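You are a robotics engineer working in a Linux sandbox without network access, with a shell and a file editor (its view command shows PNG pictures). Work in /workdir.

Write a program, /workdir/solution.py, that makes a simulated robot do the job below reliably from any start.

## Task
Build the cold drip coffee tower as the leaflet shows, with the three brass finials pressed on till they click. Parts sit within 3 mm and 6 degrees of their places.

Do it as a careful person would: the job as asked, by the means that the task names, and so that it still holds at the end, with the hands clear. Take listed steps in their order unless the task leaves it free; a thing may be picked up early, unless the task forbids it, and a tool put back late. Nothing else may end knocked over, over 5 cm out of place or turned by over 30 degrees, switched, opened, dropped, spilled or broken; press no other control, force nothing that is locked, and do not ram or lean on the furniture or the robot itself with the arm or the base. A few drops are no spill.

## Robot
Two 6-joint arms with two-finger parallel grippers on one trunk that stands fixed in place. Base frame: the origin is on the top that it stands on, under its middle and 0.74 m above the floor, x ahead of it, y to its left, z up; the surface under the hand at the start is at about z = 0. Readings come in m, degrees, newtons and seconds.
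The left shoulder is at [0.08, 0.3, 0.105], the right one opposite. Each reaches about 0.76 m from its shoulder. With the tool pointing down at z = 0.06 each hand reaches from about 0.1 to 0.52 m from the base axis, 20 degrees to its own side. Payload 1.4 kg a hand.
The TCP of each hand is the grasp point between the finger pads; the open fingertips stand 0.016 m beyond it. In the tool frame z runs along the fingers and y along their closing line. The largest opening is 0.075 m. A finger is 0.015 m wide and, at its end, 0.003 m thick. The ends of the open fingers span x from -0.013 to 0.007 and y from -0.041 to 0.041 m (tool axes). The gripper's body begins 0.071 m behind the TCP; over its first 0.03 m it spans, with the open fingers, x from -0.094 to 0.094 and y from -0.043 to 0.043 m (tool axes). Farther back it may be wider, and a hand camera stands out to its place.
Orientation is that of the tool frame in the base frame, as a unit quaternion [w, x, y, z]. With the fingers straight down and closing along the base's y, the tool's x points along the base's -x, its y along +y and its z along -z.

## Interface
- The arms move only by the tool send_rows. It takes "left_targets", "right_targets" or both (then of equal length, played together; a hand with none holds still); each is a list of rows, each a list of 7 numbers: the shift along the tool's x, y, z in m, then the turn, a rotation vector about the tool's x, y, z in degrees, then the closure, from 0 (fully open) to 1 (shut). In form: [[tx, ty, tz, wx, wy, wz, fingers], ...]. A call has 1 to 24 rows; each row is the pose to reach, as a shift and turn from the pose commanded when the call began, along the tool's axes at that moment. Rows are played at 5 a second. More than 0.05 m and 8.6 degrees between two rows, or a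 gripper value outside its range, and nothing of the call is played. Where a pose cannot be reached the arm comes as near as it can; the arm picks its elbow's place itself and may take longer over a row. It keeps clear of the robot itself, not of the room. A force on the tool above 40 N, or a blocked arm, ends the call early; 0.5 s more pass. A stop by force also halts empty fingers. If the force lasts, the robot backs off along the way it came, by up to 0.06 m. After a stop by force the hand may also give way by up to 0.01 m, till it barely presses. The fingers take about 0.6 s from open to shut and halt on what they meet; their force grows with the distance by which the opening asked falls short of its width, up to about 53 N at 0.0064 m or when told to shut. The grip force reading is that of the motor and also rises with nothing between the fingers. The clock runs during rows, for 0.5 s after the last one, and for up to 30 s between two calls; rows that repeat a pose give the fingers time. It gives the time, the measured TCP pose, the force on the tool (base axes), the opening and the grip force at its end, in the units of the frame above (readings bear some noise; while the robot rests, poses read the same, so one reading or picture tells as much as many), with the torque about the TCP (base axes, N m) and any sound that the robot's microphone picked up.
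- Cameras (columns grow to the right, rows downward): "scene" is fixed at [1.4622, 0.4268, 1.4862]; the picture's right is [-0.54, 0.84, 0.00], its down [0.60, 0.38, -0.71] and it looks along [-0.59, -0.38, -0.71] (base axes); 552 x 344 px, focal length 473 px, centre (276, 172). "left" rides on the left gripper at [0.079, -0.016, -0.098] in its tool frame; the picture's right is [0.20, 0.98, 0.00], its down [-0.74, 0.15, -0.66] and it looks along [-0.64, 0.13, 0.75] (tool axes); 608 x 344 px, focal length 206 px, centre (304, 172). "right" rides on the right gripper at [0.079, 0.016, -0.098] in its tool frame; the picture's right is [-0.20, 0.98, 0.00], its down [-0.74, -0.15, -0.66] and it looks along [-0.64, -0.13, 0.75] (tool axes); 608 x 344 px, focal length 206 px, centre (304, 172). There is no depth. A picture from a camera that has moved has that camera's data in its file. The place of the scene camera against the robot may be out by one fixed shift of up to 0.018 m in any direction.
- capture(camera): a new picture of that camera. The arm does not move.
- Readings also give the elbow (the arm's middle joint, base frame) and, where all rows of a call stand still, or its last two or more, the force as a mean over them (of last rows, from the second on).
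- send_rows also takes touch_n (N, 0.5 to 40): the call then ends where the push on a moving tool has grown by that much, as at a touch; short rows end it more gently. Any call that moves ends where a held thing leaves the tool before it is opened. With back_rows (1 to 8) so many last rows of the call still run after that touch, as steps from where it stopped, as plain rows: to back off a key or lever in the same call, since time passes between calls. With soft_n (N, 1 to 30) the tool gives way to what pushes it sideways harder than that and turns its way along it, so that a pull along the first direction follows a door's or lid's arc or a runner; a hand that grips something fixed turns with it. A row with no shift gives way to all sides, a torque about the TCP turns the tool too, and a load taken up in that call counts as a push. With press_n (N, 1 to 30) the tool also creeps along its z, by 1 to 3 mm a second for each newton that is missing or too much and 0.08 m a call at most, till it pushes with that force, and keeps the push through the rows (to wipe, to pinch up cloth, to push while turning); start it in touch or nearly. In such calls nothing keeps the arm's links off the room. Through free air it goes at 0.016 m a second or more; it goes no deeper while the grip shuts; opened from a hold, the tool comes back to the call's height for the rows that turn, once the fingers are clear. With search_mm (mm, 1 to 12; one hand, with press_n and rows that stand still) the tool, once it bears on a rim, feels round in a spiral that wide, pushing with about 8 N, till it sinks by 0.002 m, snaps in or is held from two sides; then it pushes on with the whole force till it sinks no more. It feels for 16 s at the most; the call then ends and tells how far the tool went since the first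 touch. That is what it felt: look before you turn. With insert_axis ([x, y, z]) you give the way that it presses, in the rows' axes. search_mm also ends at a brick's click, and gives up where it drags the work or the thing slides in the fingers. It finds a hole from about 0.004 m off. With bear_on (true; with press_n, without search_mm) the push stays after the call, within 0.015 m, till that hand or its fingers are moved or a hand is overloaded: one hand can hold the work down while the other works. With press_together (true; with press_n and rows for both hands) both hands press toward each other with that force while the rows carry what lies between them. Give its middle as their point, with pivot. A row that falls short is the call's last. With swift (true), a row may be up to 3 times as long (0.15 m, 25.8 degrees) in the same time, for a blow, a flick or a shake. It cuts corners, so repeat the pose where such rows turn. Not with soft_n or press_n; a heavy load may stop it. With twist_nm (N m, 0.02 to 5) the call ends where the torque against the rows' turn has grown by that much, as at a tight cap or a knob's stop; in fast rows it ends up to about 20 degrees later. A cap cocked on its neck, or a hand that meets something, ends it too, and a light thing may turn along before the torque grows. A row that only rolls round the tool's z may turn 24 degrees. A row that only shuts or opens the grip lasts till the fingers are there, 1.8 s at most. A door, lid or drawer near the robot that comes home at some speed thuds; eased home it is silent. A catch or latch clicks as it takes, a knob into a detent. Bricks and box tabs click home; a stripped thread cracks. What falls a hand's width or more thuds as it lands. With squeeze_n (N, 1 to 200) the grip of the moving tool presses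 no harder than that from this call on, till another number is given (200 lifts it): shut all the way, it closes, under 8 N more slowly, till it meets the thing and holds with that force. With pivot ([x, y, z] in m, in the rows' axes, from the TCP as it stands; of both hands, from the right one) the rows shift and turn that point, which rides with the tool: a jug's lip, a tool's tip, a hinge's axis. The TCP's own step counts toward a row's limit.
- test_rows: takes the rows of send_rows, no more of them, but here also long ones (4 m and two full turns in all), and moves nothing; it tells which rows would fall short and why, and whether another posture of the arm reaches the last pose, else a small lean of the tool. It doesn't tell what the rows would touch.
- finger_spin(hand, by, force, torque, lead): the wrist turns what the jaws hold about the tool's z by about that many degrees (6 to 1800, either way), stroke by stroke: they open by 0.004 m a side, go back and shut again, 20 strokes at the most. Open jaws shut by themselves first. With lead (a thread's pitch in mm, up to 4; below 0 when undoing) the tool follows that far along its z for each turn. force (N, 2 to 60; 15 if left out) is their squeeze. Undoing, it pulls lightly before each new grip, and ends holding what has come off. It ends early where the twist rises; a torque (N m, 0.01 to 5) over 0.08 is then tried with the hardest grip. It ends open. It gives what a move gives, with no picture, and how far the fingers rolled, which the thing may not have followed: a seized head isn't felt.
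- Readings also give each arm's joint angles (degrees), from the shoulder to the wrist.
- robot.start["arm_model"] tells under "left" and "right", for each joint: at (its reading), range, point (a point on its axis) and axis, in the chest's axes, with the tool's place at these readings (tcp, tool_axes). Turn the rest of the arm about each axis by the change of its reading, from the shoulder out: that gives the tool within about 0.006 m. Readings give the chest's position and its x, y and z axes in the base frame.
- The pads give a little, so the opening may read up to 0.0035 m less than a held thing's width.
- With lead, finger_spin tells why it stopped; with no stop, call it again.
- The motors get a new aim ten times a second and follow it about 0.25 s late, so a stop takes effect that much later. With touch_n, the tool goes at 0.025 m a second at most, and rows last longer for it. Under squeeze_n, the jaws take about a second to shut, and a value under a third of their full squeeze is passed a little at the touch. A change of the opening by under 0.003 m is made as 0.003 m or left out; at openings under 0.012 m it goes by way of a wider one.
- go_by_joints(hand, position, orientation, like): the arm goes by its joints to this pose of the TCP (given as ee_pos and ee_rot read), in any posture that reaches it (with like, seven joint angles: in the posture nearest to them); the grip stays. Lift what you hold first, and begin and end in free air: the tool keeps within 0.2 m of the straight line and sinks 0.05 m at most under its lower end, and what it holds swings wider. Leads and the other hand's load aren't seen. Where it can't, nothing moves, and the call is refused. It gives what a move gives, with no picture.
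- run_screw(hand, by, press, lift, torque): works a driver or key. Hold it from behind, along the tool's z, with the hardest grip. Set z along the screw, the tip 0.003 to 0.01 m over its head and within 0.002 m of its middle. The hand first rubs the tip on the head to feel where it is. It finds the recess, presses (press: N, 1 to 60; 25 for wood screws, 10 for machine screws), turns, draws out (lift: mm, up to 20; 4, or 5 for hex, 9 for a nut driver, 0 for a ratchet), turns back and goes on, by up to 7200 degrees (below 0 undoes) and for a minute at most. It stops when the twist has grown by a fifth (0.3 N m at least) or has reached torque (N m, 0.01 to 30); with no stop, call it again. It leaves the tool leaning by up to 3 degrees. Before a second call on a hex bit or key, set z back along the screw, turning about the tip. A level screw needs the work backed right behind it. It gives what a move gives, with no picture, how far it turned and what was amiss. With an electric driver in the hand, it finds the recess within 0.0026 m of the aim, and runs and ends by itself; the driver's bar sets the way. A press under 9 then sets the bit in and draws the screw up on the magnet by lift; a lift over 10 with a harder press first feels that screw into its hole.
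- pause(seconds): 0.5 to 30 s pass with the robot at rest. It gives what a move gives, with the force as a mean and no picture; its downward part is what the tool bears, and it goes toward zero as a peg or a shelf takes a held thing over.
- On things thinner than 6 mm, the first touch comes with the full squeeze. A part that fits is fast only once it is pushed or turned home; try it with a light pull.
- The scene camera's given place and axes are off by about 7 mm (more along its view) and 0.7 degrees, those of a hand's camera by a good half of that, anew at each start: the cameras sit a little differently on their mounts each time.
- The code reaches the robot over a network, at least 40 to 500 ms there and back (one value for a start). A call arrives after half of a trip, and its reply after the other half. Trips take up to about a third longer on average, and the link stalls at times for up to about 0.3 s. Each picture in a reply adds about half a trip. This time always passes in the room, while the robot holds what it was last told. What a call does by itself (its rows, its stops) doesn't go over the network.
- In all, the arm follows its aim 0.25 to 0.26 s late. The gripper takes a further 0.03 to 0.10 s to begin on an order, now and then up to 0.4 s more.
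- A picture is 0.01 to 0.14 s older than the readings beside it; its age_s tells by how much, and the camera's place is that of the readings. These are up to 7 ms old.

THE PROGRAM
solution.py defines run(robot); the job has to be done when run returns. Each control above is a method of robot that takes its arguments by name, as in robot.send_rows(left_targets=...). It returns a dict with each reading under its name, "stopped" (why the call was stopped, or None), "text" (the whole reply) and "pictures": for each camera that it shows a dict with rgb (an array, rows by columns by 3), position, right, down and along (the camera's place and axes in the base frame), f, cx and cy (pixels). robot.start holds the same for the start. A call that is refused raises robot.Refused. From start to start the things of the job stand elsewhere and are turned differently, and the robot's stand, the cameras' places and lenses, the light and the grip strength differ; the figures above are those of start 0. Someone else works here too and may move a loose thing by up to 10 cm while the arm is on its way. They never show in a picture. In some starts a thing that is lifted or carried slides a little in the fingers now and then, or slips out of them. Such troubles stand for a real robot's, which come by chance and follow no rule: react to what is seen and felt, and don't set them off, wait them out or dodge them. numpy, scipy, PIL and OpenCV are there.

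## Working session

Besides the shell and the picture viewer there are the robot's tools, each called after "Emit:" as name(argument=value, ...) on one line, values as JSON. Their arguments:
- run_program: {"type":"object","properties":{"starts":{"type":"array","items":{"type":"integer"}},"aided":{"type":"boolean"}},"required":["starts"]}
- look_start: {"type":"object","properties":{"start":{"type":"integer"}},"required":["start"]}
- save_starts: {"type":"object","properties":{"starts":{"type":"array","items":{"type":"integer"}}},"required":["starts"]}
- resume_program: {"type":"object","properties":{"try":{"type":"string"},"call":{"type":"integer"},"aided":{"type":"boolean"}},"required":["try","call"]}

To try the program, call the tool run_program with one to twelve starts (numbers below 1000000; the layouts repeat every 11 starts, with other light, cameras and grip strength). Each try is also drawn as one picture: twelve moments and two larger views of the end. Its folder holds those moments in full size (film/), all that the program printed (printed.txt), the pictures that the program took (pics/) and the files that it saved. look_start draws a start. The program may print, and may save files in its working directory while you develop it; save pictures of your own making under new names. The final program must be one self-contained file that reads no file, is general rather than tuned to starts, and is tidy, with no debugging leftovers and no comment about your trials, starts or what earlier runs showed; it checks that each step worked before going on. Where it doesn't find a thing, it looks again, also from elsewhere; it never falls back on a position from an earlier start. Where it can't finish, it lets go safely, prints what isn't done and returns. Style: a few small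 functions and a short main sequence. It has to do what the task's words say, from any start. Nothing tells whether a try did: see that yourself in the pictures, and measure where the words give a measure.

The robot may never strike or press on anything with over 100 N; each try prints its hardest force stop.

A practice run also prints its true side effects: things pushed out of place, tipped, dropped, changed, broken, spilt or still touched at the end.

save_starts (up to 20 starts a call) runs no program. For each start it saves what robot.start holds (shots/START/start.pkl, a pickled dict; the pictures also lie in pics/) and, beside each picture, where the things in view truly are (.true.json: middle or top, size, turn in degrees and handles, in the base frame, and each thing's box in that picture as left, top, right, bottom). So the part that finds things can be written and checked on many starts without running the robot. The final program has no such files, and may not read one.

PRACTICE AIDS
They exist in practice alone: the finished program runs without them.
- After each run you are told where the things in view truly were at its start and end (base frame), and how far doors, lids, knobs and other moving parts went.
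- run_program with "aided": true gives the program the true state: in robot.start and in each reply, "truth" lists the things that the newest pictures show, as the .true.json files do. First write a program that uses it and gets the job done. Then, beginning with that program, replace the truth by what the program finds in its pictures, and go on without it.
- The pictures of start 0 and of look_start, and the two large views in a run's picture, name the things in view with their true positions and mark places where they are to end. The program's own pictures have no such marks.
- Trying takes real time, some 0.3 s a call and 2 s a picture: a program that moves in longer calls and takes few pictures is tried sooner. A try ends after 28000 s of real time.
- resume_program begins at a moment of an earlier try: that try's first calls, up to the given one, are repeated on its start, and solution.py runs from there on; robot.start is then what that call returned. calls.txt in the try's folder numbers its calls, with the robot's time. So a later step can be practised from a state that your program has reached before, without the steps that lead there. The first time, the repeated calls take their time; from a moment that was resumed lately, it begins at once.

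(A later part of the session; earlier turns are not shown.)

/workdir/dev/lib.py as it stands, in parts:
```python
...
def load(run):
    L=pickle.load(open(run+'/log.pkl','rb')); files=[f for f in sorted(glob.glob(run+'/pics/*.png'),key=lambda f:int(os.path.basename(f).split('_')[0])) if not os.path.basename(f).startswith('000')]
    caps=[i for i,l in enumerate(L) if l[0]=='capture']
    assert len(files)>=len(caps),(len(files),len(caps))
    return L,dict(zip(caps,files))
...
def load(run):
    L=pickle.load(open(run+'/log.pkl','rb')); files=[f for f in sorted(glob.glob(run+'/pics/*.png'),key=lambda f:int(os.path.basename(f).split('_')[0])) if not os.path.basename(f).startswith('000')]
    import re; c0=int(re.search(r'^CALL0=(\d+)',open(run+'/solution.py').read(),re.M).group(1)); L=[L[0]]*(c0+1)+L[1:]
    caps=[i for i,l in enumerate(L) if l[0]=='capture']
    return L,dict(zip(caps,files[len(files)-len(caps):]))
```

```bash
cd /workdir; cat src/p7*
```

```text
# ---------------------------------------------------------------- finding

# What stands in the rack, and where.
STOCK = [(kind, shift(x, y, z)) for kind, y, z in (('dark post', 0, 0.022), ('pale post', 0.05, 0.008), ('finial', -0.05, 0.022))
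         for x in (-0.026, 0.024, 0.074)] + [('needle', shift(-0.074, 0, 0.004))]
SYMMETRY = {'base': 120, 'shelf': 120, 'rack': 360, 'leaflet': 360}  # all others are round
INVENTORY = [['base', 'shelf', 'shelf'], ['rack', 'leaflet'], ['drip dish', 'funnel', 'filter', 'spreader', 'lid'],
             ['carafe', 'coffee cylinder', 'globe']]
TABLE = (-0.2, -0.85), (0.58, 0.3)
SPOTS = {'right': [(0.28, -0.28, 0), (0.3, -0.45, 0), (0.22, -0.62, 0), (0.05, -0.55, 0), (-0.05, -0.6, 0.12),
                   (0.18, -0.35, 0), (0.36, -0.1, 0), (0.2, -0.05, 0), (0, -0.17, 0)],
         'left': [(0.36, 0.1, 0), (0.3, -0.1, 0), (0.14, 0.08, 0)]}
PARKED = {'right': np.array([-20, -25, 65, 80, 90, 0]), 'left': np.array([30, -25, 65, 75, 90, 0])}


def spins(kind):
    return turn('z', np.arange(0, 360, SYMMETRY.get(kind, 15)))


@functools.lru_cache(maxsize=None)
def sketch(kind):
    """Points on a thing and on the table round it, their materials, and which of them are on the thing."""
    points, materials = [], []
    for name, offset, count in [(kind, np.eye(4), 50)] + [(name, offset, 4) for name, offset in STOCK if kind == 'rack']:
        shape = SHAPES[name]
        nearest = [shape.pieces[number].material
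                   for number in np.argmin([piece.distance(shape.dots) for piece in shape.pieces], axis=0)]
        chosen = RANDOM.choice(np.flatnonzero(np.array(nearest) != 'faint'), count)
        points += [*carry(offset, shape.dots[chosen] * 0.9 + shape.middle * 0.1)]
        materials += [MATERIALS.index(nearest[number]) for number in chosen]
    if kind == 'leaflet':
        face = SHAPES[kind].pieces[0]
        around = face.middle + 1.15 * (np.linspace(*face.ends, 5).reshape(-1, 3) - face.middle)
        around = around[abs((around - face.middle) / (face.corners.max(0) - face.middle)).max(1) > 1.1]
    else:
        sides, around = ConvexHull(SHAPES[kind].corners[:, :2]).equations, ring(1, 0, 24)
        around *= ((0.012 - sides[:, 2]) / np.maximum(around[:, :2] @ sides[:, :2].T, 1e-6)).min(1)[:, None]
    materials += [np.bincount(materials).argmax()] * len(around)
    return np.r_[points, around], np.array(materials), np.arange(len(materials)) < len(points)


def heat(view, kinds, poses):
    """For each kind and each of its poses: the likeness summed on the thing and round it, and the points counted."""
    grid = np.mgrid[4:view.size[0]:8, 4:view.size[1]:8].T
    covered = np.any([np.isfinite(depth) for _, _, depth in view.hits(grid.reshape(-1, 2), view.scene.solids())], axis=0)
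    covered = cv2.dilate(covered.reshape(grid.shape[:2]).astype(np.uint8), np.ones((2, 2))) > 0
    maps, not_table = np.zeros((len(MATERIALS), *view.size[::-1])), 1 - likeness(view.colour, FAINT) ** 2
    for material in {material for kind in kinds for material in sketch(kind)[1]}:
        maps[material] = likeness(view.colour, material) * not_table
    maps[GLASS] = np.clip(tint(view.colour) / 0.07, 0, 1)
    for kind in kinds:
        points, materials, inside = sketch(kind)
        sums, near = np.zeros((len(poses[kind]), 2, 2)), view.within(*view.project(poses[kind][:, :3, 3]), border=-40)
        shares = np.c_[inside / inside.sum(), ~inside / (~inside).sum()]
        for some in np.array_split(np.flatnonzero(near), 1 + near.sum() // 1000):
            pixels, depth = view.project(carry(poses[kind][some], points))
            column, row = np.moveaxis(np.clip(pixels, 0, view.size - 1).astype(int), -1, 0)
            weight = (view.within(pixels, depth) & ~covered[row // 8, column // 8]) / (1 + (depth / view.arm.RANGE) ** 4)
            sums[some] = np.stack([(maps[materials, row, column] * weight) @ shares, weight @ shares], axis=1)
        yield sums


def guesses(views, kinds, low, high):
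    """For each kind, the few upright poses within a rectangle that look most like it."""
    poses = {}
    for kind in kinds:
        step = 0.003 + 0.07 * SHAPES[kind].radius
        x, y, angle = np.mgrid[low[0]:high[0]:step, low[1]:high[1]:step, 0:SYMMETRY.get(kind, 1):15].reshape(3, -1)
        poses[kind] = shift(x, y) @ turn('z', angle)
    totals = [0] * len(kinds)
    for view in views:
        totals = [total + sums for total, sums in zip(totals, heat(view.recall(), kinds, poses))]
    for kind, sums in zip(kinds, totals):
        score = (sums[:, 0] / (sums[:, 1] + [0.25, 0.05])) @ [1, -1]
        for _ in range(4):
            best = poses[kind][score.argmax()]
            if score.max() > 0.12:
                yield kind, best
            score[norm(poses[kind][:, :2, 3] - best[:2, 3], axis=1) < 0.6 * SHAPES[kind].radius] = 0


def weigh(scene, views, thing, pose):
    """Puts a thing near a pose and fits it to all views; returns the share of its outline that they bear out."""
    rough = thing.kind in SYMMETRY
    thing.put(scene.belief, pose, spread(10 if rough else 5, 0, 0, 6 * rough))
    lengths = np.array([len(view.recall().contour(thing)[0]) for view in views])
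    best = np.argsort(-lengths)[:4]
    shares = [views[number].recall().fit(thing, need=0.4) or 0 for number in best]
    return shares @ lengths[best] / (lengths[best].sum() + 10)


def find(scene, views, things, low, high):
    """Seeks things that stand on the table within a rectangle; those that are not found stay without a parent."""
    belief, trials = scene.belief, []
    for kind, pose in list(guesses(views, list({thing.kind: 0 for thing in things}), low, high)):
        thing, before = next(thing for thing in things if thing.kind == kind), (belief.mean.copy(), belief.cov.copy())
        trials.append((weigh(scene, views, thing, pose), kind, thing.pose))
        thing.parent, (belief.mean, belief.cov) = None, before
    say('find', ' '.join(f'{kind[:4]}:{share:.2f}@{pose[0,3]:.2f},{pose[1,3]:.2f}' for share, kind, pose in trials if share > 0.35))
    for share, kind, pose in sorted(trials, key=lambda trial: -trial[0]):
        thing = next((thing for thing in things if thing.kind == kind and not thing.parent), None)
        taken = any(other.shape.distance(carry(inv(other.pose) @ pose, np.array([[0, 0, 0.01]])))[0] < 0.01
                    for other in scene.things if other.known)
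        if thing and share > 0.42 and not taken:
            weigh(scene, views, thing, pose)
    refit(views, things)


def refit(views, things):
    for view, thing in itertools.product(views, things):
        if thing.known:
            view.recall().fit(thing, need=0.6)


def look_at(scene, arm, spots, distance, slope):
    """A picture of each spot that the arm can get a view of; spots above the table are seen more from the side."""
    views = []
    for spot in np.array(spots, float):
        try:
            travel(scene, arm, viewpoint(Space(scene, arm), spot, distance, slope - 200 * spot[2]))
            views.append(look(scene, arm))
        except Unreachable:
            continue
    return views


def sweep(scene, slope):
    """Pictures of the whole table from above."""
    views = []
    for hand, spots in SPOTS.items():
        views += look_at(scene, scene.arms[hand], spots, 0.4, slope)
        travel(scene, scene.arms[hand], PARKED[hand])
    return views


def survey(scene):
    """Finds everything on the table, the large and plain things first, and looks again for what is missing."""
    for hand, arm in scene.arms.items():
        View(scene, arm, scene.robot.start['pictures'][hand]).fit(arm.fingers)
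    groups, views = [[scene.add(kind) for kind in kinds] for kinds in INVENTORY], []
    (base, *_), (rack, leaflet) = groups[:2]
    stock = [(scene.add(kind), offset) for kind, offset in STOCK]
    find(scene, [View(scene, scene.mast, scene.robot.start['pictures']['scene'])], [leaflet], *TABLE)
    if leaflet.known:
        leaflet.put(scene.belief, leaflet.pose, spread(15, 0, 0, 4))
    for slope in (70, 58, 80):
        views += sweep(scene, slope)
        refit(views, [leaflet])
        for group in groups * 2:
            if not all(thing.parent for thing in group):
                find(scene, views, [thing for thing in group if not thing.parent], *TABLE)
            for thing, offset in stock:
                if rack.parent and not thing.parent:
                    thing.put(rack, rack.pose @ offset, spread(1.5, 1, 1, 0))
        say('survey', [thing.kind for thing in scene.things if not thing.parent], [(thing.kind, thing.pose[:2, 3].round(3), round(np.degrees(to_twist(thing.pose)[5]))) for thing in groups[1] if thing.parent])
        if all(thing.parent for thing in scene.things):
            break
    base.built, scene.safe_height = 'base', 0.115
    set_jaws(scene, scene.arms['left'], 0.012)


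def relocate(scene, thing):
    """Finds a thing again that is not where it was: first round about there, then anywhere on the table."""
    arm, old = scene.arms['right'], thing.pose
    spot, thing.parent = old[:3, 3] * [1, 1, 0], None
    views = look_at(scene, arm, spot + ring(0.05, 0, 3), 0.3, 65)
    find(scene, views, [thing], spot[:2] - 0.13, spot[:2] + 0.13)
    if not thing.parent:
        find(scene, views + sweep(scene, 70), [thing], *TABLE)
    if not thing.parent:
        raise Trouble(f'the {thing.kind} is not to be found')
    thing.rest = thing.rest @ min(spins(thing.kind), key=lambda spin: norm(to_twist(inv(old) @ thing.pose @ spin)[3:]))
```

```bash
cd /workdir; cat src/p8*; cat src/p9*
```

```text
# ---------------------------------------------------------------- picking

# In millimetres: the grasp's offset from the part's axis, the height of the fingertips on the part,
# the width held and the opening to come and go with; then the tool's tilts to choose from.
Grip = collections.namedtuple('Grip', 'offset tips width opening tilts')
GRIPS = {
    'base': Grip(-51.6, 19.5, 19, 36, (0, 10)),
    'drip dish': Grip(40, 6.5, 1.5, 22, (10, 20, 0)),
    'carafe': Grip(0, 77, 46, 70, (20, 30, 10)),
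    'funnel': Grip(0, 10, 52, 75, (20, 10, 30, 0)),
    'pale post': Grip(0, 100, 18, 38, (25, 32, 40, 50)),
    'shelf': Grip(-37.2, 2, 35.5, 49, (25, 30, 35, 40, 43)),
    'coffee cylinder': Grip(0, 70, 56, 75, (35, 45, 55)),
    'filter': Grip(0, 50, 12, 24, (36, 40, 44)),
    'spreader': Grip(0, 7, 56, 75, (35, 40, 45)),
    'dark post': Grip(0, 70, 18, 38, (35, 42, 50, 60)),
    'finial': Grip(0, 5, 20, 38, (55, 52, 48)),
    'globe': Grip(0, 84, 48, 72, (58, 54, 64)),
    'lid': Grip(0, 7, 54, 75, (52, 50, 47)),
    'needle': Grip(0, 106, 20, 38, (80, 85, 76)),
}
PAD = 0.009  # from the TCP to the middle of the pads
LIFT = 0.015  # how far the hand and its load keep over a part as they come and go


def grasp(kind, side, tilt):
    """The tool's frame in the part's."""
    grip = GRIPS[kind]
    height = (grip.tips + 7 * np.cos(np.radians(tilt)) + 6.3 * np.sin(np.radians(tilt))) * MM
    return shift(grip.offset * MM, 0, height) @ pointing(side, tilt) @ shift(z=-PAD)


def clearance(kind):
    """How far the open fingers must rise to be clear of the part."""
    return SHAPES[kind].high[2] - GRIPS[kind].tips * MM + 0.004


def easiest(space, kind, pose, hold, depth, mouth=None):
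    """The spin of a pose in which a part is best reached with this hold, there and straight above, and how easily.

    Up to the depth the tool should keep its tilt, and its camera should see the mouth, if there is one.
    """
    frames = pose @ spins(kind)
    upright = shift(z=np.array([0, depth + 0.004, max(depth, clearance(kind)) + LIFT])) @ frames[:, None] @ hold
    tools = space.arm.relieved(upright, upright)
    tipped = np.degrees(norm((tools - upright)[:, 1, :3, 2], axis=1))
    strain = np.nan_to_num(norm((space.arm.reach(tools[:, 0])[:, 4:] - [90, 0]) / 90, axis=1))
    ease = np.minimum(space.ease(tools), 1.2 - tipped / 6) * (1 - 0.1 * strain)
    if mouth is not None:
        cameras = space.arm.camera_at(tools[:, 1])
        for number in np.flatnonzero(ease > 0):
            seen = (off_centre(cameras[number, None], mouth)[0] < 1.1
                    and space.open_view(cameras[number, :3, 3], mouth, 0.01, space.touched))
            ease[number] *= 1 if seen else 0.7
    return ease.max(), spins(kind)[ease.argmax()]


def choose(scene, kind, parts, seat):
    """The part to take, its spin and the hold on it that suit both the pick and the seat."""
    arm, grip, options = scene.arms['right'], GRIPS[kind], []
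    fingers = [(jaws(grip.opening * MM), np.eye(4))]
    first = kind == 'shelf' and min(parts, key=lambda part: norm(part.pose[:2, 3] - SHOULDER))
    for (rank, tilt), side in itertools.product(enumerate(grip.tilts), (90, -90)[:1 + bool(grip.offset)]):
        hold = grasp(kind, side, tilt)
        placing, _ = easiest(Space(scene, arm, [seat.holder], fingers), kind, seat.pose, hold, seat.depth, seat.mouth)
        for part in parts:
            picking, spin = easiest(Space(scene, arm, [part, part.parent], fingers), kind, part.pose, hold, 0.01)
            ease = min(1.5 * picking, placing) * (1 - 0.04 * rank) + 0.05 * picking
            options.append((ease + (part is first and ease > 0.3), part, spin, hold, tilt, picking, placing))
    ease, part, spin, hold, *info = max(options, key=lambda option: option[0])
    say('choose', kind, np.array(info), part.pose[:3, 3])
    if ease <= 0:
        raise Trouble('no way to hold the ' + kind)
    part.rest = part.rest @ spin
    return part, hold


def observe(scene, arm, things):
    """Fits things, then whatever else is near, to a new picture; returns the share found of each one's outline."""
    view = look(scene, arm)
    view.fit(arm.fingers)
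    shares = [view.fit(thing) for thing in things]
    for other in scene.things:
        if other.known and other not in things and norm(other.pose[:3, 3] - things[0].pose[:3, 3]) < 0.22:
            view.fit(other, need=0.65)
    return np.array(shares, float)


def take_hold(scene, part, hold):
    """Brings the open fingers down round a part, checking on the way that it is there, and shuts them."""
    arm, grip, top = scene.arms['right'], GRIPS[part.kind], clearance(part.kind)
    above = shift(z=top + LIFT) @ part.pose @ hold
    set_jaws(scene, arm, grip.opening * MM)
    travel(scene, arm, arm.reach(arm.relieved(above, above)))
    for height in (top / 2 + 0.003, 0):
        part.loosen(spread(0.5 if part.built else 1.5, 0, 0, 0))
        share, = observe(scene, arm, [part])
        say('pick', round(share, 2), (to_twist(inv(part.pose) @ arm.pose @ inv(hold)) * 1000).round(1))
        if not share > 0.45:
            settle(scene, arm, arm.fingers, above, 0.004)
            raise Missing(part)
        settle(scene, arm, arm.fingers, shift(z=height) @ part.pose @ hold, 0.0012 + height / 4)
    set_jaws(scene, arm, 0)
    say('closed', arm.opening, (to_twist(inv(part.pose) @ arm.pose @ inv(hold)) * 1000).round(1))
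    if abs(arm.opening - grip.width * MM) > min(0.005, grip.width * MM * 0.3 + 0.0025) or arm.opening < 0.0008:
        let_go(scene, part)
        raise Missing(part)


def let_go(scene, part):
    """Opens the fingers and lifts them clear of the part."""
    arm = scene.arms['right']
    arm.load = None
    set_jaws(scene, arm, GRIPS[part.kind].opening * MM)
    settle(scene, arm, arm.fingers, shift(z=clearance(part.kind) + LIFT) @ arm.pose, 0.004, 0.006)


def pick(scene, part, hold):
    arm = scene.arms['right']
    take_hold(scene, part, hold)
    arm.load, arm.width = part, arm.opening
    rise = 0.02 if part.parent is scene.belief else 0.02 + max(part.parent.shape.high[2] - part.pose[2, 3], 0)
    part.put(arm.fingers, arm.pose @ inv(hold), spread(1.5, 1.5, 1.5, 1.5), shift(*(arm.pose @ [0, 0, PAD, 1])[:3]))
    glide(scene, arm, shift(z=rise) @ arm.pose, 0.004)
    say('lifted', arm.opening, observe(scene, arm, [part]).round(2), (scene.belief.mean[part.slot] * 1000).round(1))


# ---------------------------------------------------------------- placing

PECKS = [0, 0, *(0.0016 * np.exp(2j * np.pi * np.arange(5) / 5)), *(0.003 * np.exp(2j * np.pi * np.arange(0.5, 6) / 6))]


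def misfit(part, seat):
    """The part's foot in the seat's frame, and how far it leans."""
    local = inv(seat.pose) @ part.pose
    return local[:3, 3], lean(local)


def watch(scene, part, seat, spin, across):
    """Brings the left camera to where it sees the seat's mouth and is out of the right arm's way."""
    arm, watcher, expected = scene.arms['right'], scene.arms['left'], []
    for height in (0, clearance(part.kind) + LIFT):
        tool = shift(z=height) @ seat.pose @ spin @ inv(part.pose) @ arm.pose
        real = arm.physical(arm.reach(arm.relieved(tool, tool)))
        expected += arm.bodies(real, [(jaws(GRIPS[part.kind].opening * MM), np.eye(4))])[1:]
    space = Space(scene, watcher, expected=expected)
    travel(scene, watcher, viewpoint(space, seat.mouth, 0.19, 28, across, part.shape.high[0] + 0.01, [part, seat.holder]))


def inspect(scene, part, seat, tag=''):
    """Looks at a part and its holder with both hands' cameras; returns the best share found of each one's outline."""
    right, left = scene.arms['right'], scene.arms['left']
    shares = [observe(scene, right, [seat.holder, part]), observe(scene, left, [seat.holder, part, right.fingers])[:2]]
    foot, tilt = misfit(part, seat)
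    rel = adjoint(inv(shift(*seat.mouth))) @ (part.jacobian - seat.holder.jacobian)
    say(tag, np.ravel(shares).round(2), (foot * 1000).round(1), round(tilt, 1), 'sd', (1000 * np.sqrt(np.diag(rel @ scene.belief.cov @ rel.T))[:3]).round(1), 'lag', (right.command - right.joints).round(1))
    return np.fmax(*shares)


def doubt(part, seat):
    """The level direction in which the part's foot is least surely known against its seat, times that spread."""
    effect = (adjoint(inv(shift(*part.pose[:3, 3]))) @ (part.jacobian - seat.holder.jacobian))[:2]
    variance, axes = np.linalg.eigh(effect @ part.belief.cov @ effect.T)
    return axes[:, 1] * np.sqrt(variance[1])


def lower(scene, part, seat, aim):
    """Lowers the part into its seat, a deep one in stages; returns whether it got there."""
    arm = scene.arms['right']
    for height in [*np.arange(seat.depth - 0.01, 0.02, -0.03), 0]:
        goal = seat.pose @ shift(z=height - 0.002) @ aim
        glide(scene, arm, arm.relieved(goal @ inv(part.pose) @ arm.pose, goal), 0.003)
        part.loosen(spread(0.5, 0.5, 0.5, 0.5))
        inspect(scene, part, seat, 'down')
        if misfit(part, seat)[0][2] > height + np.clip(seat.depth / 2, 0.003, 0.006):
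            return False
    return True


def insert(scene, part, seat, spin):
    """Lines the part up over its seat and lowers it; where it lands on the rim, tries again a little to one side."""
    arm, drift = scene.arms['right'], np.zeros(2)
    for attempt, peck in enumerate(PECKS):
        aim = shift(*np.array([peck.real, peck.imag]) - drift) @ spin
        if attempt == 1:
            watch(scene, part, seat, spin, seat.mouth - scene.arms['left'].camera.pose[:3, 3])
        for _ in range(3):
            settle(scene, arm, part, seat.pose @ shift(z=seat.depth + 0.004) @ aim, 0.0008)
            inspect(scene, part, seat, 'near')
            if norm(misfit(part, seat)[0][:2] - aim[:2, 3]) < 0.0009:
                break
        start = misfit(part, seat)[0][:2]
        if lower(scene, part, seat, aim):
            return
        drift += (np.clip(misfit(part, seat)[0][:2] - start, -0.003, 0.003) - drift) / 2
        push(scene, arm, part.pose[:3, 3], np.zeros(3))
        settle(scene, arm, part, shift(z=0.005) @ part.pose, 0.002)
    raise Trouble(f'the {part.kind} does not go in')


def pressing_hold(scene, part):
    """The hold on a seated finial that leaves the wrist the most room to press."""
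    arm, options = scene.arms['right'], []
    space = Space(scene, arm, [part, part.parent], [(jaws(GRIPS[part.kind].opening * MM), np.eye(4))])
    for tilt, spin in itertools.product(range(50, 76, 5), turn('z', np.arange(0, 360, 5))):
        tool = part.pose @ spin @ grasp(part.kind, 0, tilt)
        joints = arm.reach(tool)
        if arm.headroom(joints) > 5:
            give = yielding(arm, joints, part.pose[:3, 3], [0, 0, -1])[3]
            force = (LIMITS[1, 3] - arm.reading_for(joints)[3]) / give
            ease = space.ease(np.array([[tool, shift(z=clearance(part.kind) + LIFT) @ tool]]))[0]
            options.append((min(force / 24, 1) + 0.4 * min(ease, 0.7) - 9 * (ease <= 0) - 0.001 * (tilt + abs(joints[4] - 90)), inv(part.pose) @ tool, tilt, force, ease))
    say('pressing', np.array(max(options, key=lambda option: option[0])[2:]))
    return max(options, key=lambda option: option[0])[1]


def press_home(scene, part):
    """Takes a seated finial anew and presses it straight down, harder and harder, until it clicks."""
    arm, clicks = scene.arms['right'], scene.clicks
    take_hold(scene, part, pressing_hold(scene, part))
    for force in (5, 10, 14, 17, 20, 23, 26):
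        reply = push(scene, arm, part.pose[:3, 3], [0, 0, -force])
        say('press', force, reply['right_ft_force'], (arm.pose[:3, 3] * 1000).round(1), arm.command.round(1), (arm.command - arm.joints).round(1))
        if scene.clicks > clicks:
            break
    for force in (force / 2, 2, 0):
        push(scene, arm, part.pose[:3, 3], [0, 0, -force])
    let_go(scene, part)
    return scene.clicks > clicks


def place(scene, part, seat):
    arm, grip = scene.arms['right'], GRIPS[part.kind]
    hold, fingers = inv(part.pose) @ arm.pose, [(jaws(grip.opening * MM), np.eye(4))]
    ease, spin = easiest(Space(scene, arm, [seat.holder], fingers), part.kind, seat.pose, hold, seat.depth, seat.mouth)
    if ease <= 0:
        raise Trouble(f'the {part.kind} is held so that it cannot be put in')
    above = seat.pose @ shift(z=seat.depth + LIFT) @ spin
    travel(scene, arm, arm.reach(arm.relieved(above @ hold, above)))
    watch(scene, part, seat, spin, seat.mouth - arm.camera.pose[:3, 3])
    part.loosen(spread(1.5, 1.5, 1.5, 1.5))
    inspect(scene, part, seat, 'hover')
    if norm(doubt(part, seat)) > 0.001:
        watch(scene, part, seat, spin, doubt(part, seat))
        inspect(scene, part, seat, 'hover2')
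    insert(scene, part, seat, spin)
    part.put(seat.holder, seat.pose, spread(1, 2, 1, 1))
    let_go(scene, part)
    if not inspect(scene, part, seat, 'after')[1] > 0.3:
        raise Trouble(f'the {part.kind} is not in its place')


# ---------------------------------------------------------------- the job

# What goes on what; in millimetres, the height of its foot over that of its holder, and how deep it engages.
Step = collections.namedtuple('Step', 'name kind on hole height depth')
STEPS = [
    Step('drip dish', 'drip dish', 'base', None, 19, 5),
    Step('carafe', 'carafe', 'drip dish', None, 3, 13),
    Step('funnel', 'funnel', 'carafe', None, 80, 8),
    *[Step(f'pale post {hole + 1}', 'pale post', 'base', hole, 10, 14) for hole in range(3)],
    Step('lower shelf', 'shelf', 'base', None, 149, 26),
    Step('coffee cylinder', 'coffee cylinder', 'lower shelf', None, -8, 20),
    Step('filter', 'filter', 'coffee cylinder', None, 24, 71),
    Step('spreader', 'spreader', 'coffee cylinder', None, 89, 6),
    *[Step(f'dark post {hole + 1}', 'dark post', 'lower shelf', hole, 12, 14) for hole in range(3)],
    Step('upper shelf', 'shelf', 'lower shelf', None, 127, 22),
    *[Step(f'finial {hole + 1}', 'finial', 'upper shelf', hole, 12, 10) for hole in range(3)],
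    Step('globe', 'globe', 'upper shelf', None, -4, 16),
    Step('lid', 'lid', 'globe', None, 92, 6),
    Step('needle', 'needle', 'lid', None, -87, 104),
]


class Seat:
    """The place where a part belongs, riding on its holder."""

    def __init__(self, holder, step):
        self.holder, self.depth = holder, step.depth * MM
        self.offset = shift(z=step.height * MM) @ (np.eye(4) if step.hole is None else HOLES[step.hole])

    @property
    def pose(self):
        return self.holder.pose @ self.offset

    @property
    def mouth(self):
        return (self.pose @ shift(z=self.depth))[:3, 3]


def roomier(scene, base):
    """A pose close to the base's own, and clear of other things, in which the arm is least cramped as it builds."""
    x, y, angle = np.mgrid[-0.045:0.046:0.005, -0.045:0.046:0.005, -24:25:4].reshape(3, -1)
    moved = np.hypot(x, y) + 0.0003 * abs(angle)
    poses, moved = (shift(x, y) @ base.pose @ turn('z', angle))[moved < 0.046], moved[moved < 0.046]
    reach = norm((poses[:, None] @ [np.eye(4), *HOLES])[..., :2, 3] - SHOULDER, axis=-1)
    outline = base.shape.pieces[0].corners + [0, 0, 0.003]
    gap = np.min([other.shape.distance(carry(inv(other.pose) @ poses, outline)).min(1)
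                  for other in scene.things if other.known and other is not base], axis=0)
    merit = np.minimum(reach[:, 1:].min(1), 0.19) + 0.5 * np.minimum(reach[:, 0], 0.235) - 0.15 * moved
    return poses[np.argmax(merit - 2 * np.maximum(0.02 - gap, 0))]


def drag(scene, base, goal):
    """Takes the base by the web on its leading side and draws it over the table."""
    arm, start, options = scene.arms['right'], base.pose, []
    space = Space(scene, arm, [base], [(jaws(GRIPS['base'].opening * MM), np.eye(4))])
    for spin, side, tilt in itertools.product(spins('base'), (90, -90), GRIPS['base'].tilts):
        hold = spin @ grasp('base', side, tilt)
        ease = space.ease(np.array([[shift(z=z) @ pose @ hold for pose in (start, goal) for z in (0, 0.025)]]))[0]
        options.append((min(ease, 1) + 0.3 * unit(hold[:2, 3]) @ unit((inv(start) @ goal)[:2, 3]) - 0.005 * tilt - 9 * (ease <= 0), hold))
    merit, hold = max(options, key=lambda option: option[0])
    say('drag', merit, start[:3, 3], to_twist(inv(start) @ goal))
    take_hold(scene, base, hold)
    for share in np.linspace(0, 1, 2 + int(apart(start, goal) / 0.005))[1:]:
        settle(scene, arm, arm.fingers, start @ from_twist(share * to_twist(inv(start) @ goal)) @ hold, 0.004)
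        say('dragging', round(share, 2), (to_twist(inv(goal @ hold) @ arm.pose) * 1000).round(1), arm.reply['right_ft_force'], arm.opening, (arm.command - arm.joints).round(1))
    push(scene, arm, goal[:3, 3], np.zeros(3))
    base.put(scene.belief, goal, spread(6, 0, 0, 6))
    let_go(scene, base)
    say('dragged', observe(scene, arm, [base]), to_twist(inv(goal) @ base.pose))


def make_room(scene):
    """Draws the base a little away from the right shoulder if need be, and numbers its holes, the nearest last."""
    base = next(thing for thing in scene.things if thing.kind == 'base')
    goal = roomier(scene, base)
    if apart(base.pose, goal) > 0.006:
        drag(scene, base, goal)
    base.rest = base.rest @ min(spins('base'), key=lambda spin: norm((base.pose @ spin @ HOLES[2])[:2, 3] - SHOULDER))


def build(scene, step):
    seat = Seat(next(thing for thing in scene.things if thing.built == step.on), step)
    for _ in range(3):
        travel(scene, scene.arms['left'], PARKED['left'])
        part, hold = choose(scene, step.kind, [thing for thing in scene.things if thing.kind == step.kind and not thing.built], seat)
        try:
            pick(scene, part, hold)
        except Missing as missing:
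            relocate(scene, part if part.parent is scene.belief else part.parent)
            continue
        place(scene, part, seat)
        part.built = step.name
        if step.kind == 'finial':
            say('clicked', press_home(scene, part))
        return
    raise Trouble(f'the {step.kind} cannot be picked up')
```

```bash
cd /workdir; cat dev/go.py dev/s2.py dev/wrap.py dev/ed.py dev/lib.py dev/sur.py dev/dry.py dev/sv.py dev/st.py
```

```text
"""python3 dev/go.py LAST [run step]: builds solution.py for the truth-started test, optionally resumed"""
import sys,glob,base64,zlib,os
os.chdir('/workdir'); last=int(sys.argv[1]); res,call='',0
if len(sys.argv)>2:
    f=glob.glob(f'runs/{sys.argv[2]}/snap/step{int(sys.argv[3]):02d}_*.pkl')[0]; call=int(f.split('_')[-1][:-4])
    res=base64.b64encode(zlib.compress(open(f,'rb').read())).decode(); print('resume',sys.argv[2],'call',call)
open('/tmp/cfg.py','w').write(f'LAST={last}\nCALL0={call}\nRESUME={res!r}\n')
os.system('dev/mk.sh /tmp/cfg.py dev/s2.py '+os.environ.get('EXTRA',''))
def run(robot):
    robot=_Proxy(robot); step=None
    try:
        if RESUME: 
            import base64,zlib; scene=_restore(_pickle.loads(zlib.decompress(base64.b64decode(RESUME))),robot); DEV['n']=CALL0
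        else:
            scene=Scene(robot); survey(scene); snapshot(scene,f"step99_{DEV['n']}")
        if not any(t.built=='drip dish' for t in scene.things): make_room(scene)
        for i,step in enumerate(STEPS[:LAST]):
            if any(t.built==step.name for t in scene.things): continue
            snapshot(scene,f"step{i:02d}_{DEV['n']}"); say('STEP',step.name)
            build(scene,step)
        snapshot(scene,f"step{LAST:02d}_{DEV['n']}")
        for hand,arm in scene.arms.items(): travel(scene,arm,PARKED[hand])
        print('done; clicks',scene.clicks)
    except Exception as e: say(_tb.format_exc()); print('FAILED',step and step.name,repr(e)[:200])
    finally: robot.capture(camera='scene'); finish()


# ======== development wrapper
import pickle as _pickle, time as _time, os as _os, traceback as _tb, sys as _sys
np.set_printoptions(precision=4, suppress=True, linewidth=200)
DEV = {'n': 0, 'log': [], 'scene': None, 'truth': None, 't0': _time.time(), 'snap': True, 'time_s': 0, 'fits': []}
class _Proxy:
    def __init__(s, robot):
        s.robot, s.start, s.Refused = robot, robot.start, robot.Refused
        DEV['truth'] = robot.start.get('truth'); DEV['log'].append(('start', {}, robot.start))
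    def __getattr__(s, name):
        def call(**kw):
            r = getattr(s.robot, name)(**kw); DEV['n'] += 1
            DEV['time_s'] = r.get('time_s', DEV['time_s'])
            if r.get('truth'): DEV['truth'] = r['truth']
            q = dict(r); q['pictures'] = {c: {k: v for k, v in p.items() if k != 'rgb'} for c, p in (r.get('pictures') or {}).items()}
            DEV['log'].append((name, kw, q))
            if r.get('stopped'): say('STOPPED', r['stopped'])
            for line in r.get('text', '').split('\n'):
                if 'heard' in line or 'short' in line: say('TEXT', line)
            return r
        return call
def say(*a):
    with open('say.txt', 'a') as f: print(f"[{DEV['n']} {DEV['time_s']:.0f}s {_time.time()-DEV['t0']:.0f}r]", *a, file=f)
def _state(scene):
    own = [t for a in scene.arms.values() for t in (a.camera, a.fingers)]
    objs = [scene.belief] + list(scene.arms.values()) + own + scene.things + [scene.mast.camera, scene.mast]
    ref = lambda v: ('@', objs.index(v)) if isinstance(v, (Thing, Arm, Belief, Mast)) else v
    dump = lambda o: {k: ref(v) for k, v in o.__dict__.items() if k not in ('shape', 'cached', 'robot', 'reply', 'arms', 'things')}
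    return [dump(o) for o in objs + [scene]]
def _restore(state, robot=None):
    scene = Scene.__new__(Scene)
    objs = [Belief.__new__(Belief)] + [Arm.__new__(Arm) for _ in range(2)] + [Thing.__new__(Thing) for _ in range(len(state) - 4)]
    mast = 'mast' in state[-1]
    if mast: objs[-1] = Mast.__new__(Mast)
    for o, d in zip(objs + [scene], state):
        o.__dict__.update({k: objs[v[1]] if isinstance(v, tuple) and len(v) == 2 and isinstance(v[0], str) and v[0] == '@' else v for k, v in d.items()})
    if mast: objs = objs[:-2]
    for t in objs[3:]: t.shape = SHAPES.get(t.kind)
    for a in objs[1:3]: a.cached = (None, None); a.fingers.shape = jaws(round(a.opening, 4)); a.reply = {a.hand + '_joint angles': np.insert(a.joints, 2, 0), a.hand + '_opening': a.opening}
    scene.robot, scene.arms, scene.things = robot, {a.hand: a for a in objs[1:3]}, objs[7:]
    scene.belief.cov = scene.belief.cov.astype(float); scene.__dict__.setdefault('clicks', 0)
    return scene
def snapshot(scene, name):
    _os.makedirs('snap', exist_ok=True); _pickle.dump(_state(scene), open(f'snap/{name}.pkl', 'wb'))
_look = look
def look(scene, arm):
    view = _look(scene, arm); DEV['scene'] = scene
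    if DEV['snap']: snapshot(scene, f"{DEV['n']:03d}_{arm.hand}")
    return view
def truths():
    T = DEV['truth'] or []; return T['things'] if isinstance(T, dict) else T
def finish():
    _pickle.dump(DEV['log'], open('log.pkl', 'wb')); print('cpu', round(_time.process_time()), 'real', round(_time.time() - DEV['t0']))
def sub(p,a,b):
    p='/workdir/src/'+[f for f in __import__('os').listdir('/workdir/src') if f.startswith(p)][0] if '/' not in p else p
    s=open(p).read(); assert s.count(a)==1,(p,a,s.count(a)); open(p,'w').write(s.replace(a,b))
def cut(p,a,b,new):
    """replaces from a up to (not including) b; b None = to the end"""
    p='/workdir/src/'+[f for f in __import__('os').listdir('/workdir/src') if f.startswith(p)][0] if '/' not in p else p
    s=open(p).read(); assert s.count(a)==1,(p,a,s.count(a)); i=s.index(a); j=len(s) if b is None else s.index(b,i+1); open(p,'w').write(s[:i]+new+s[j:])
import sys, os, glob, pickle, time
sys.path.insert(0,'/workdir/dev'); os.chdir('/workdir')
for _f in sorted(glob.glob('/workdir/src/p*.py')): exec(compile(open(_f).read(),_f,'exec'))
np.set_printoptions(precision=4,suppress=True,linewidth=200)
from mont import mont
def overlay(view,things,S=2,crop=None,gamma=0.8,marks=True):
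    im=cv2.resize((255*(view.picture['rgb']/255.)**gamma).astype(np.uint8),None,fx=S,fy=S,interpolation=cv2.INTER_CUBIC)
    for t in things:
        if not t.parent: continue
        P,uv,n,m,room=view.contour(t)
        if not len(P): continue
        off,b=view.edges(uv,n,m,room,1.5)
        for p,o,bb in zip(uv,off,b):
            c=(0,255,0) if abs(o)<0.8 and bb>0.35 else (255,0,0)
            cv2.circle(im,tuple((((p+0.5)*S-0.5)*16).astype(int).tolist()),int(16*(0.6 if S<3 else 1)),c,-1,cv2.LINE_AA,4)
    if crop is not None: x0,y0,x1,y1=[int(v*S) for v in crop]; im=im[max(y0,0):y1,max(x0,0):x1]
    return im
KIND={'tower base':'base','tower shelf':'shelf','drip dish':'drip dish','small carafe':'carafe','white funnel':'funnel','pale post':'pale post','dark post':'dark post','coffee cylinder':'coffee cylinder','steel filter':'filter','red spreader':'spreader','water globe':'globe','globe lid':'lid','drip needle':'needle','brass finial':'finial'}
def truth_pose(t):
    k=KIND.get(t['name'])
    if k is None: return None,None
    c=np.array(t['centre']); T=shift(c[0],c[1],t['foot_top_z'][0])
    if k in('base','shelf'): T=T@turn('z',t['yaw']+90)@shift(x=-0.01675)
    return k,T
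def tlist(r):
    T=r['truth']; return T['things'] if isinstance(T,dict) else T
def replay(run):
    """yields (index, merged reply, hand, picture) for captures; calls on_read for moves"""
    L=pickle.load(open(run+'/log.pkl','rb')); return L
exec(open('/workdir/dev/wrap.py').read()); look=_look
class Still:
    def __init__(s,start): s.start=start
def load(run):
    L=pickle.load(open(run+'/log.pkl','rb')); files=[f for f in sorted(glob.glob(run+'/pics/*.png'),key=lambda f:int(os.path.basename(f).split('_')[0])) if not os.path.basename(f).startswith('000')]
    caps=[i for i,l in enumerate(L) if l[0]=='capture']
    assert len(files)>=len(caps),(len(files),len(caps))
    return L,dict(zip(caps,files))
def picture(L,files,i):
    h=L[i][1]['camera']; return dict(L[i][2]['pictures'][h],rgb=cv2.imread(files[i])[...,::-1].copy())
def views(run,scene=None):
    L,files=load(run); sc=scene or Scene(Still(L[0][2]))
    for h,a in sc.arms.items(): View(sc,a,L[0][2]['pictures'][h]).fit(a.fingers)
    yield sc
    for i,(name,kw,r) in enumerate(L):
        if i and 'right_ee_pos' in r:
            for a in sc.arms.values(): a.read(r)
        if name=='capture': yield View(sc,sc.arms[kw['camera']],picture(L,files,i))
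def all_truth(run):
    L=pickle.load(open(run+'/log.pkl','rb')); T={}
    for _,_,r in L:
        if r.get('truth'):
            for t in tlist(r): T.setdefault((t['name'],tuple(t['centre'])),t)
    return list(T.values())
_runs={}
def snap(run,i):
    if run not in _runs: _runs[run]=load(run)
    L,files=_runs[run]; h=L[i][1]['camera']; sc=_restore(pickle.load(open(f'{run}/snap/{i:03d}_{h}.pkl','rb')))
    return View(sc,sc.arms[h],picture(L,files,i))

state_of,restored=_state,_restore
def load(run):
    L=pickle.load(open(run+'/log.pkl','rb')); files=[f for f in sorted(glob.glob(run+'/pics/*.png'),key=lambda f:int(os.path.basename(f).split('_')[0])) if not os.path.basename(f).startswith('000')]
    import re; c0=int(re.search(r'^CALL0=(\d+)',open(run+'/solution.py').read(),re.M).group(1)); L=[L[0]]*(c0+1)+L[1:]
    caps=[i for i,l in enumerate(L) if l[0]=='capture']
    return L,dict(zip(caps,files[len(files)-len(caps):]))
"""replays the first sweep of a run through survey(): python3 dev/sur.py run"""
exec(open('/workdir/dev/lib.py').read())
import resource
def say(*a): print(*a) if a[0]!='find' else None
run='runs/'+sys.argv[1]; L,files=load(run); caps=sorted(files)
sc=Scene(Still(L[0][2])); n=[0]
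end=int(glob.glob(run+'/snap/step99*')[0].split('_')[-1][:-4])
def sweep(scene,slope):
    out=[]
    if n[0]: raise SystemExit('second sweep wanted')
    n[0]=1; seen_left=False
    for i in range(1,end):
        name,kw,r=L[i]
        if name=='capture' and kw['camera']=='right' and seen_left: break
        if 'right_ee_pos' in r:
            for a in sc.arms.values(): a.read(r)
        if name=='capture': out.append(View(sc,sc.arms[kw['camera']],picture(L,files,i))); seen_left|=kw['camera']=='left'
    return out
def set_jaws(*a): pass
t0=time.time(); survey(sc); print(time.time()-t0,'s', resource.getrusage(0).ru_maxrss/1e3,'MB')
"""dry run of the planning with a perfect robot: python3 dev/dry.py layouts..."""
exec(open('/workdir/dev/lib.py').read())
import io, contextlib
class Fake:
    def __init__(s,sc): s.sc=sc
def send(scene,arm,commands,**o):
    arm.command=np.array(commands[-1]); assert np.isfinite(arm.command).all()
    w=GRIPS[CUR[0]].width*MM if arm.hand=='right' else 0
    arm.read({arm.hand+'_joint angles':np.insert(arm.command,2,0),arm.hand+'_opening':max(w,(1-arm.closure)*0.075),'right_ft_force':0})
    scene.clicks+=1
    return {'text':'click','right_ft_force':0,'stopped':None}
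def observe(scene,arm,things): return np.ones(len(things))
CUR=['base']; LOG=[]
def say(*a):
    if a[0]=='choose': LOG.append('t%d %.2f/%.2f'%tuple(a[2]))
    if a[0]=='pressing': LOG.append('P t%d F%.0f e%.2f'%tuple(a[1]))
    if a[0]=='drag': LOG.append(f'drag {a[1]:.2f} {norm(a[3][:3])*1000:.0f}mm {np.degrees(a[3][5]):.0f}deg')
_watch=watch
def watch(scene,part,seat,spin,across):
    _watch(scene,part,seat,spin,across); s=seat.mouth-scene.arms['left'].camera.pose[:3,3]; r=seat.mouth-scene.arms['right'].camera.pose[:3,3]
    LOG.append(f'w{norm(s):.2f} s{np.degrees(np.arcsin(-unit(s)[2])):.0f} a{np.degrees(np.arccos(abs(unit(s[:2])@unit(r[:2])))):.0f} o{off_centre(scene.arms["right"].camera.pose[None],seat.mouth)[0]:.1f}')
def test(s):
    sc=restored(pickle.load(open(f'/tmp/found{s}.pkl','rb'))); sc.safe_height=0.115; out=[]
    for t in sc.things:
        if t.kind=='base': t.built='base'
    for a in sc.arms.values(): a.command=a.joints; a.closure=0.84*(a.hand=='left'); a.way=np.zeros(6)
    for t in sc.things:
        if t.kind=='leaflet' and t.known: out.append(f'[leaflet {t.pose[:2,3]} {np.degrees(np.arctan2(t.pose[1,0],t.pose[0,0])):.0f}]')
        if t.kind=='leaflet' and s==0: t.parent=None
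    t0=time.time(); CUR[0]='base'
    try:
        step=STEPS[0]; LOG.clear(); make_room(sc); b=[t for t in sc.things if t.kind=='base'][0]
        out.append(f'{LOG} centre {norm(b.pose[:2,3]-SHOULDER):.3f} hole {norm((b.pose@HOLES[2])[:2,3]-SHOULDER):.3f}')
        for step in STEPS:
            CUR[0]=step.kind; LOG.clear(); t1=time.time(); build(sc,step); out.append(f'{step.name:16s} {time.time()-t1:3.0f}s '+' '.join(LOG))
    except Trouble as e: out.append(f'{step.name}: FAIL {e} {LOG} '+_tb.format_exc().split('\n')[-9])
    return f'== {s} {time.time()-t0:.0f}s\n'+'\n'.join(out if len(sys.argv)<4 else [o for o in out if o.startswith(('[','dark post 3','finial 3','needle')) or 'FAIL' in o])
if __name__=='__main__':
    import multiprocessing as mp
    with mp.Pool(2) as p:
        for r in p.imap(test,[int(a) for a in sys.argv[1:]]): print(r,flush=True)
"""python3 dev/sv.py run kind[,kind] radius calls... : refit and overlay, cropped round the first kind"""
from lib import *
def caps(run): return sorted(int(os.path.basename(f).split('_')[0]) for f in glob.glob(run+'/snap/[0-9]*.pkl'))
def show(run,kinds,r,calls,cols=2,W=700,fit=True):
    ims=[]
    for i in calls:
        v=snap(run,i); sc=v.scene; R=sc.arms['right']
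        ts=[t for k in kinds for t in sc.things if t.parent and (t.kind==k or t.built==k or k=='load' and t is R.load)]
        if fit: v.fit(v.arm.fingers); sh=[v.fit(t,need=0.3) for t in ts]; print(i,v.arm.hand,np.array(sh,float).round(2))
        m=v.project(carry(R.pose,np.array([[0,0,0.015]])))[0][0]
        m=np.clip(m,[r,r*0.75],[608-r,344-r*0.75])
        im=overlay(v,ts+[R.fingers],4,(m[0]-r,m[1]-r*0.75,m[0]+r,m[1]+r*0.75))
        ims.append(cv2.resize(im,(W,W*3//4),interpolation=cv2.INTER_AREA))
    mont(ims,cols,1,labels=calls)
if __name__=='__main__':
    run='runs/'+sys.argv[1]
    if len(sys.argv)==2: print(caps(run)); sys.exit()
    calls=[int(c) for c in sys.argv[4:]]
    show(run,sys.argv[2].split(','),float(sys.argv[3]),calls,2 if len(calls)<5 else 3,700 if len(calls)<5 else 500)
"""per step: number of descents, first near -> first down"""
import sys,re,glob,collections,numpy as np
S=collections.defaultdict(list)
for run in sorted(sum([glob.glob('/workdir/runs/'+a+'*') for a in sys.argv[1:]],[])):
    try: T=open(run+'/say.txt').read()
    except OSError: continue
    for blk in T.split('STEP ')[1:]:
        name=blk.split('\n')[0]; seq=re.findall(r'\] (near|down|after) \[[^\]]*\] \[([^\]]*)\]',blk)
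        tags=''.join(s[0][0] for s in seq); n=len(re.findall('nd',tags))
        if not n: continue
        k=tags.index('nd'); a,b=[np.array(seq[j][1].split(),float) for j in (k,k+1)]
        S[name.rstrip(' 123')].append(f"{n}{'' if 'a' in tags else '!'}({np.hypot(*(b-a)[:2]):.0f})")
for k,v in S.items(): print(f'{k:16s}',*v)
```

View /workdir/start0/pics/000_scene.png

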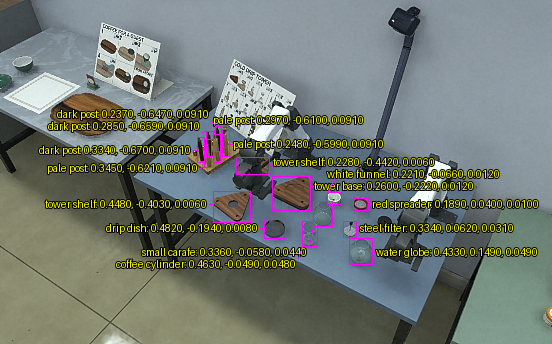

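```bash
cd /workdir; ls runs/022_start22 runs/022_start22/film; grep -h -A3 -i "reach\|short" runs/022_start27/say.txt | head -40; python3 - <<'E'
import pickle
L=pickle.load(open('/workdir/runs/022_start27/log.pkl','rb'))
import collections
c=collections.Counter()
for n,kw,r in L:
    c.update(r.keys())
print(c)
for i,(n,kw,r) in enumerate(L):
    if 'fell short' in r.get('text','') or 'reach' in r.get('text',''):
        print(i,r['text']); break
E
```

```text
runs/022_start22:
calls.txt
film
film.png
log.pkl
pics
printed.txt
say.txt
snap
solution.py

runs/022_start22/film:
00_0s.png
01_47s.png
02_104s.png
03_137s.png
04_193s.png
05_270s.png
06_379s.png
07_529s.png
08_731s.png
09_859s.png
10_1003s.png
11_1081s.png
[120 206s 179r] TEXT right hand out of reach, approached as far as the arm can: row 1 (row 1: the arm would meet the robot's body; short by 0.007 m and 0.0 degrees)
[121 206s 179r] TEXT right hand out of reach, approached as far as the arm can: row 1 (row 1: the arm would meet the robot's body; short by 0.008 m and 1.0 degrees)
[122 207s 180r] TEXT right hand out of reach, approached as far as the arm can: row 1 (row 1: the arm would meet the robot's body; short by 0.008 m and 1.0 degrees)
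[123 209s 181r] closed 0.0 [  8.1  -3.5   8.  -18.7 -27.4   0.1]
[132 224s 189r] find funn:0.64@0.02,-0.18 funn:0.62@0.02,-0.18 funn:0.66@0.02,-0.19 funn:0.62@0.03,-0.19
[133 225s 189r] choose funnel [10.      0.2258  1.1963] [ 0.0217 -0.1833  0.    ]
--
[146 248s 202r] TEXT right hand out of reach, approached as far as the arm can: row 17 (row 17: joint 1 at its end (1 is at the shoulder); short by 0.006 m and 1.0 degrees)
[151 260s 211r] hover [ nan 0.86 0.6   nan] [ 14.4 191.8 104.4] 24.6 sd [4.8 4.4 3.3] lag [-31.2 -13.2  25.1  11.  -11.5  -2.9]
[154 262s 215r] hover2 [ nan 0.84 0.65 0.11] [ 16.2 192.9 102.7] 24.0 sd [4.1 3.8 2.7] lag [-31.2 -13.2  25.1  11.  -11.5  -2.9]
[160 275s 224r] near [0.31 0.86 0.52 0.76] [-11.2   6.7  17.1] 3.1 sd [0.5 0.4 0.4] lag [-49.5  -7.1  12.8  18.4   8.  -25.5]
Counter({'stopped': 236, 'text': 236, 'truth': 236, 'pictures': 236, 'time_s': 157, 'left_ee_pos': 157, 'left_ee_rot': 157, 'left_ft_force': 157, 'left_ft_torque': 157, 'left_opening': 157, 'left_grip_force': 157, 'left_joint angles': 157, 'left_elbow': 157, 'right_ee_pos': 157, 'right_ee_rot': 157, 'right_ft_force': 157, 'right_ft_torque': 157, 'right_opening': 157, 'right_grip_force': 157, 'right_joint angles': 157, 'right_elbow': 157, 'chest position': 157, 'chest axes': 157, "right joints allow a turn about the tool's z of": 141, 'taken': 79, 'left_mean force': 17, 'right_mean force': 17, "left joints allow a turn about the tool's z of": 15, 'right hand out of reach, approached as far as the arm can': 4, 'arm_model': 1})
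120 time_s: 205.5
left_ee_pos: [0.2538, 0.1838, 0.4236]
left_ee_rot: [0.507, 0.227, 0.819, -0.144]
left_ft_force: [0.1, -0.6, -0.1]
left_ft_torque: [-0.01, -0.05, -0.01]
left_opening: 0.0119
left_grip_force: 0.0
left_joint angles: [30.2, -23.8, 0.0, 65.3, 75.0, 88.9, -0.2]
left_elbow: [-0.015, 0.343, 0.3471]
right_ee_pos: [-0.0232, -0.1578, 0.0497]
right_ee_rot: [0.131, -0.607, 0.769, 0.152]
right_ft_force: [-2.8, 2.7, 4.5]
right_ft_torque: [-0.11, -0.2, 0.05]
right_opening: 0.0746
right_grip_force: 0.0
right_joint angles: [123.1, -36.3, 0.0, 146.5, 50.5, 103.1, 44.2]
right_elbow: [0.134, -0.4141, 0.318]
right hand out of reach, approached as far as the arm can: row 1 (row 1: the arm would meet the robot's body; short by 0.007 m and 0.0 degrees)
right joints allow a turn about the tool's z of: [0.0, -20.0]
chest position: [-0.0001, 0.0001, 0.1049]
chest axes: [[1.0, 0.0, 0.0], [0.0, 1.0, 0.0], [0.0, 0.0, 1.0]]
```

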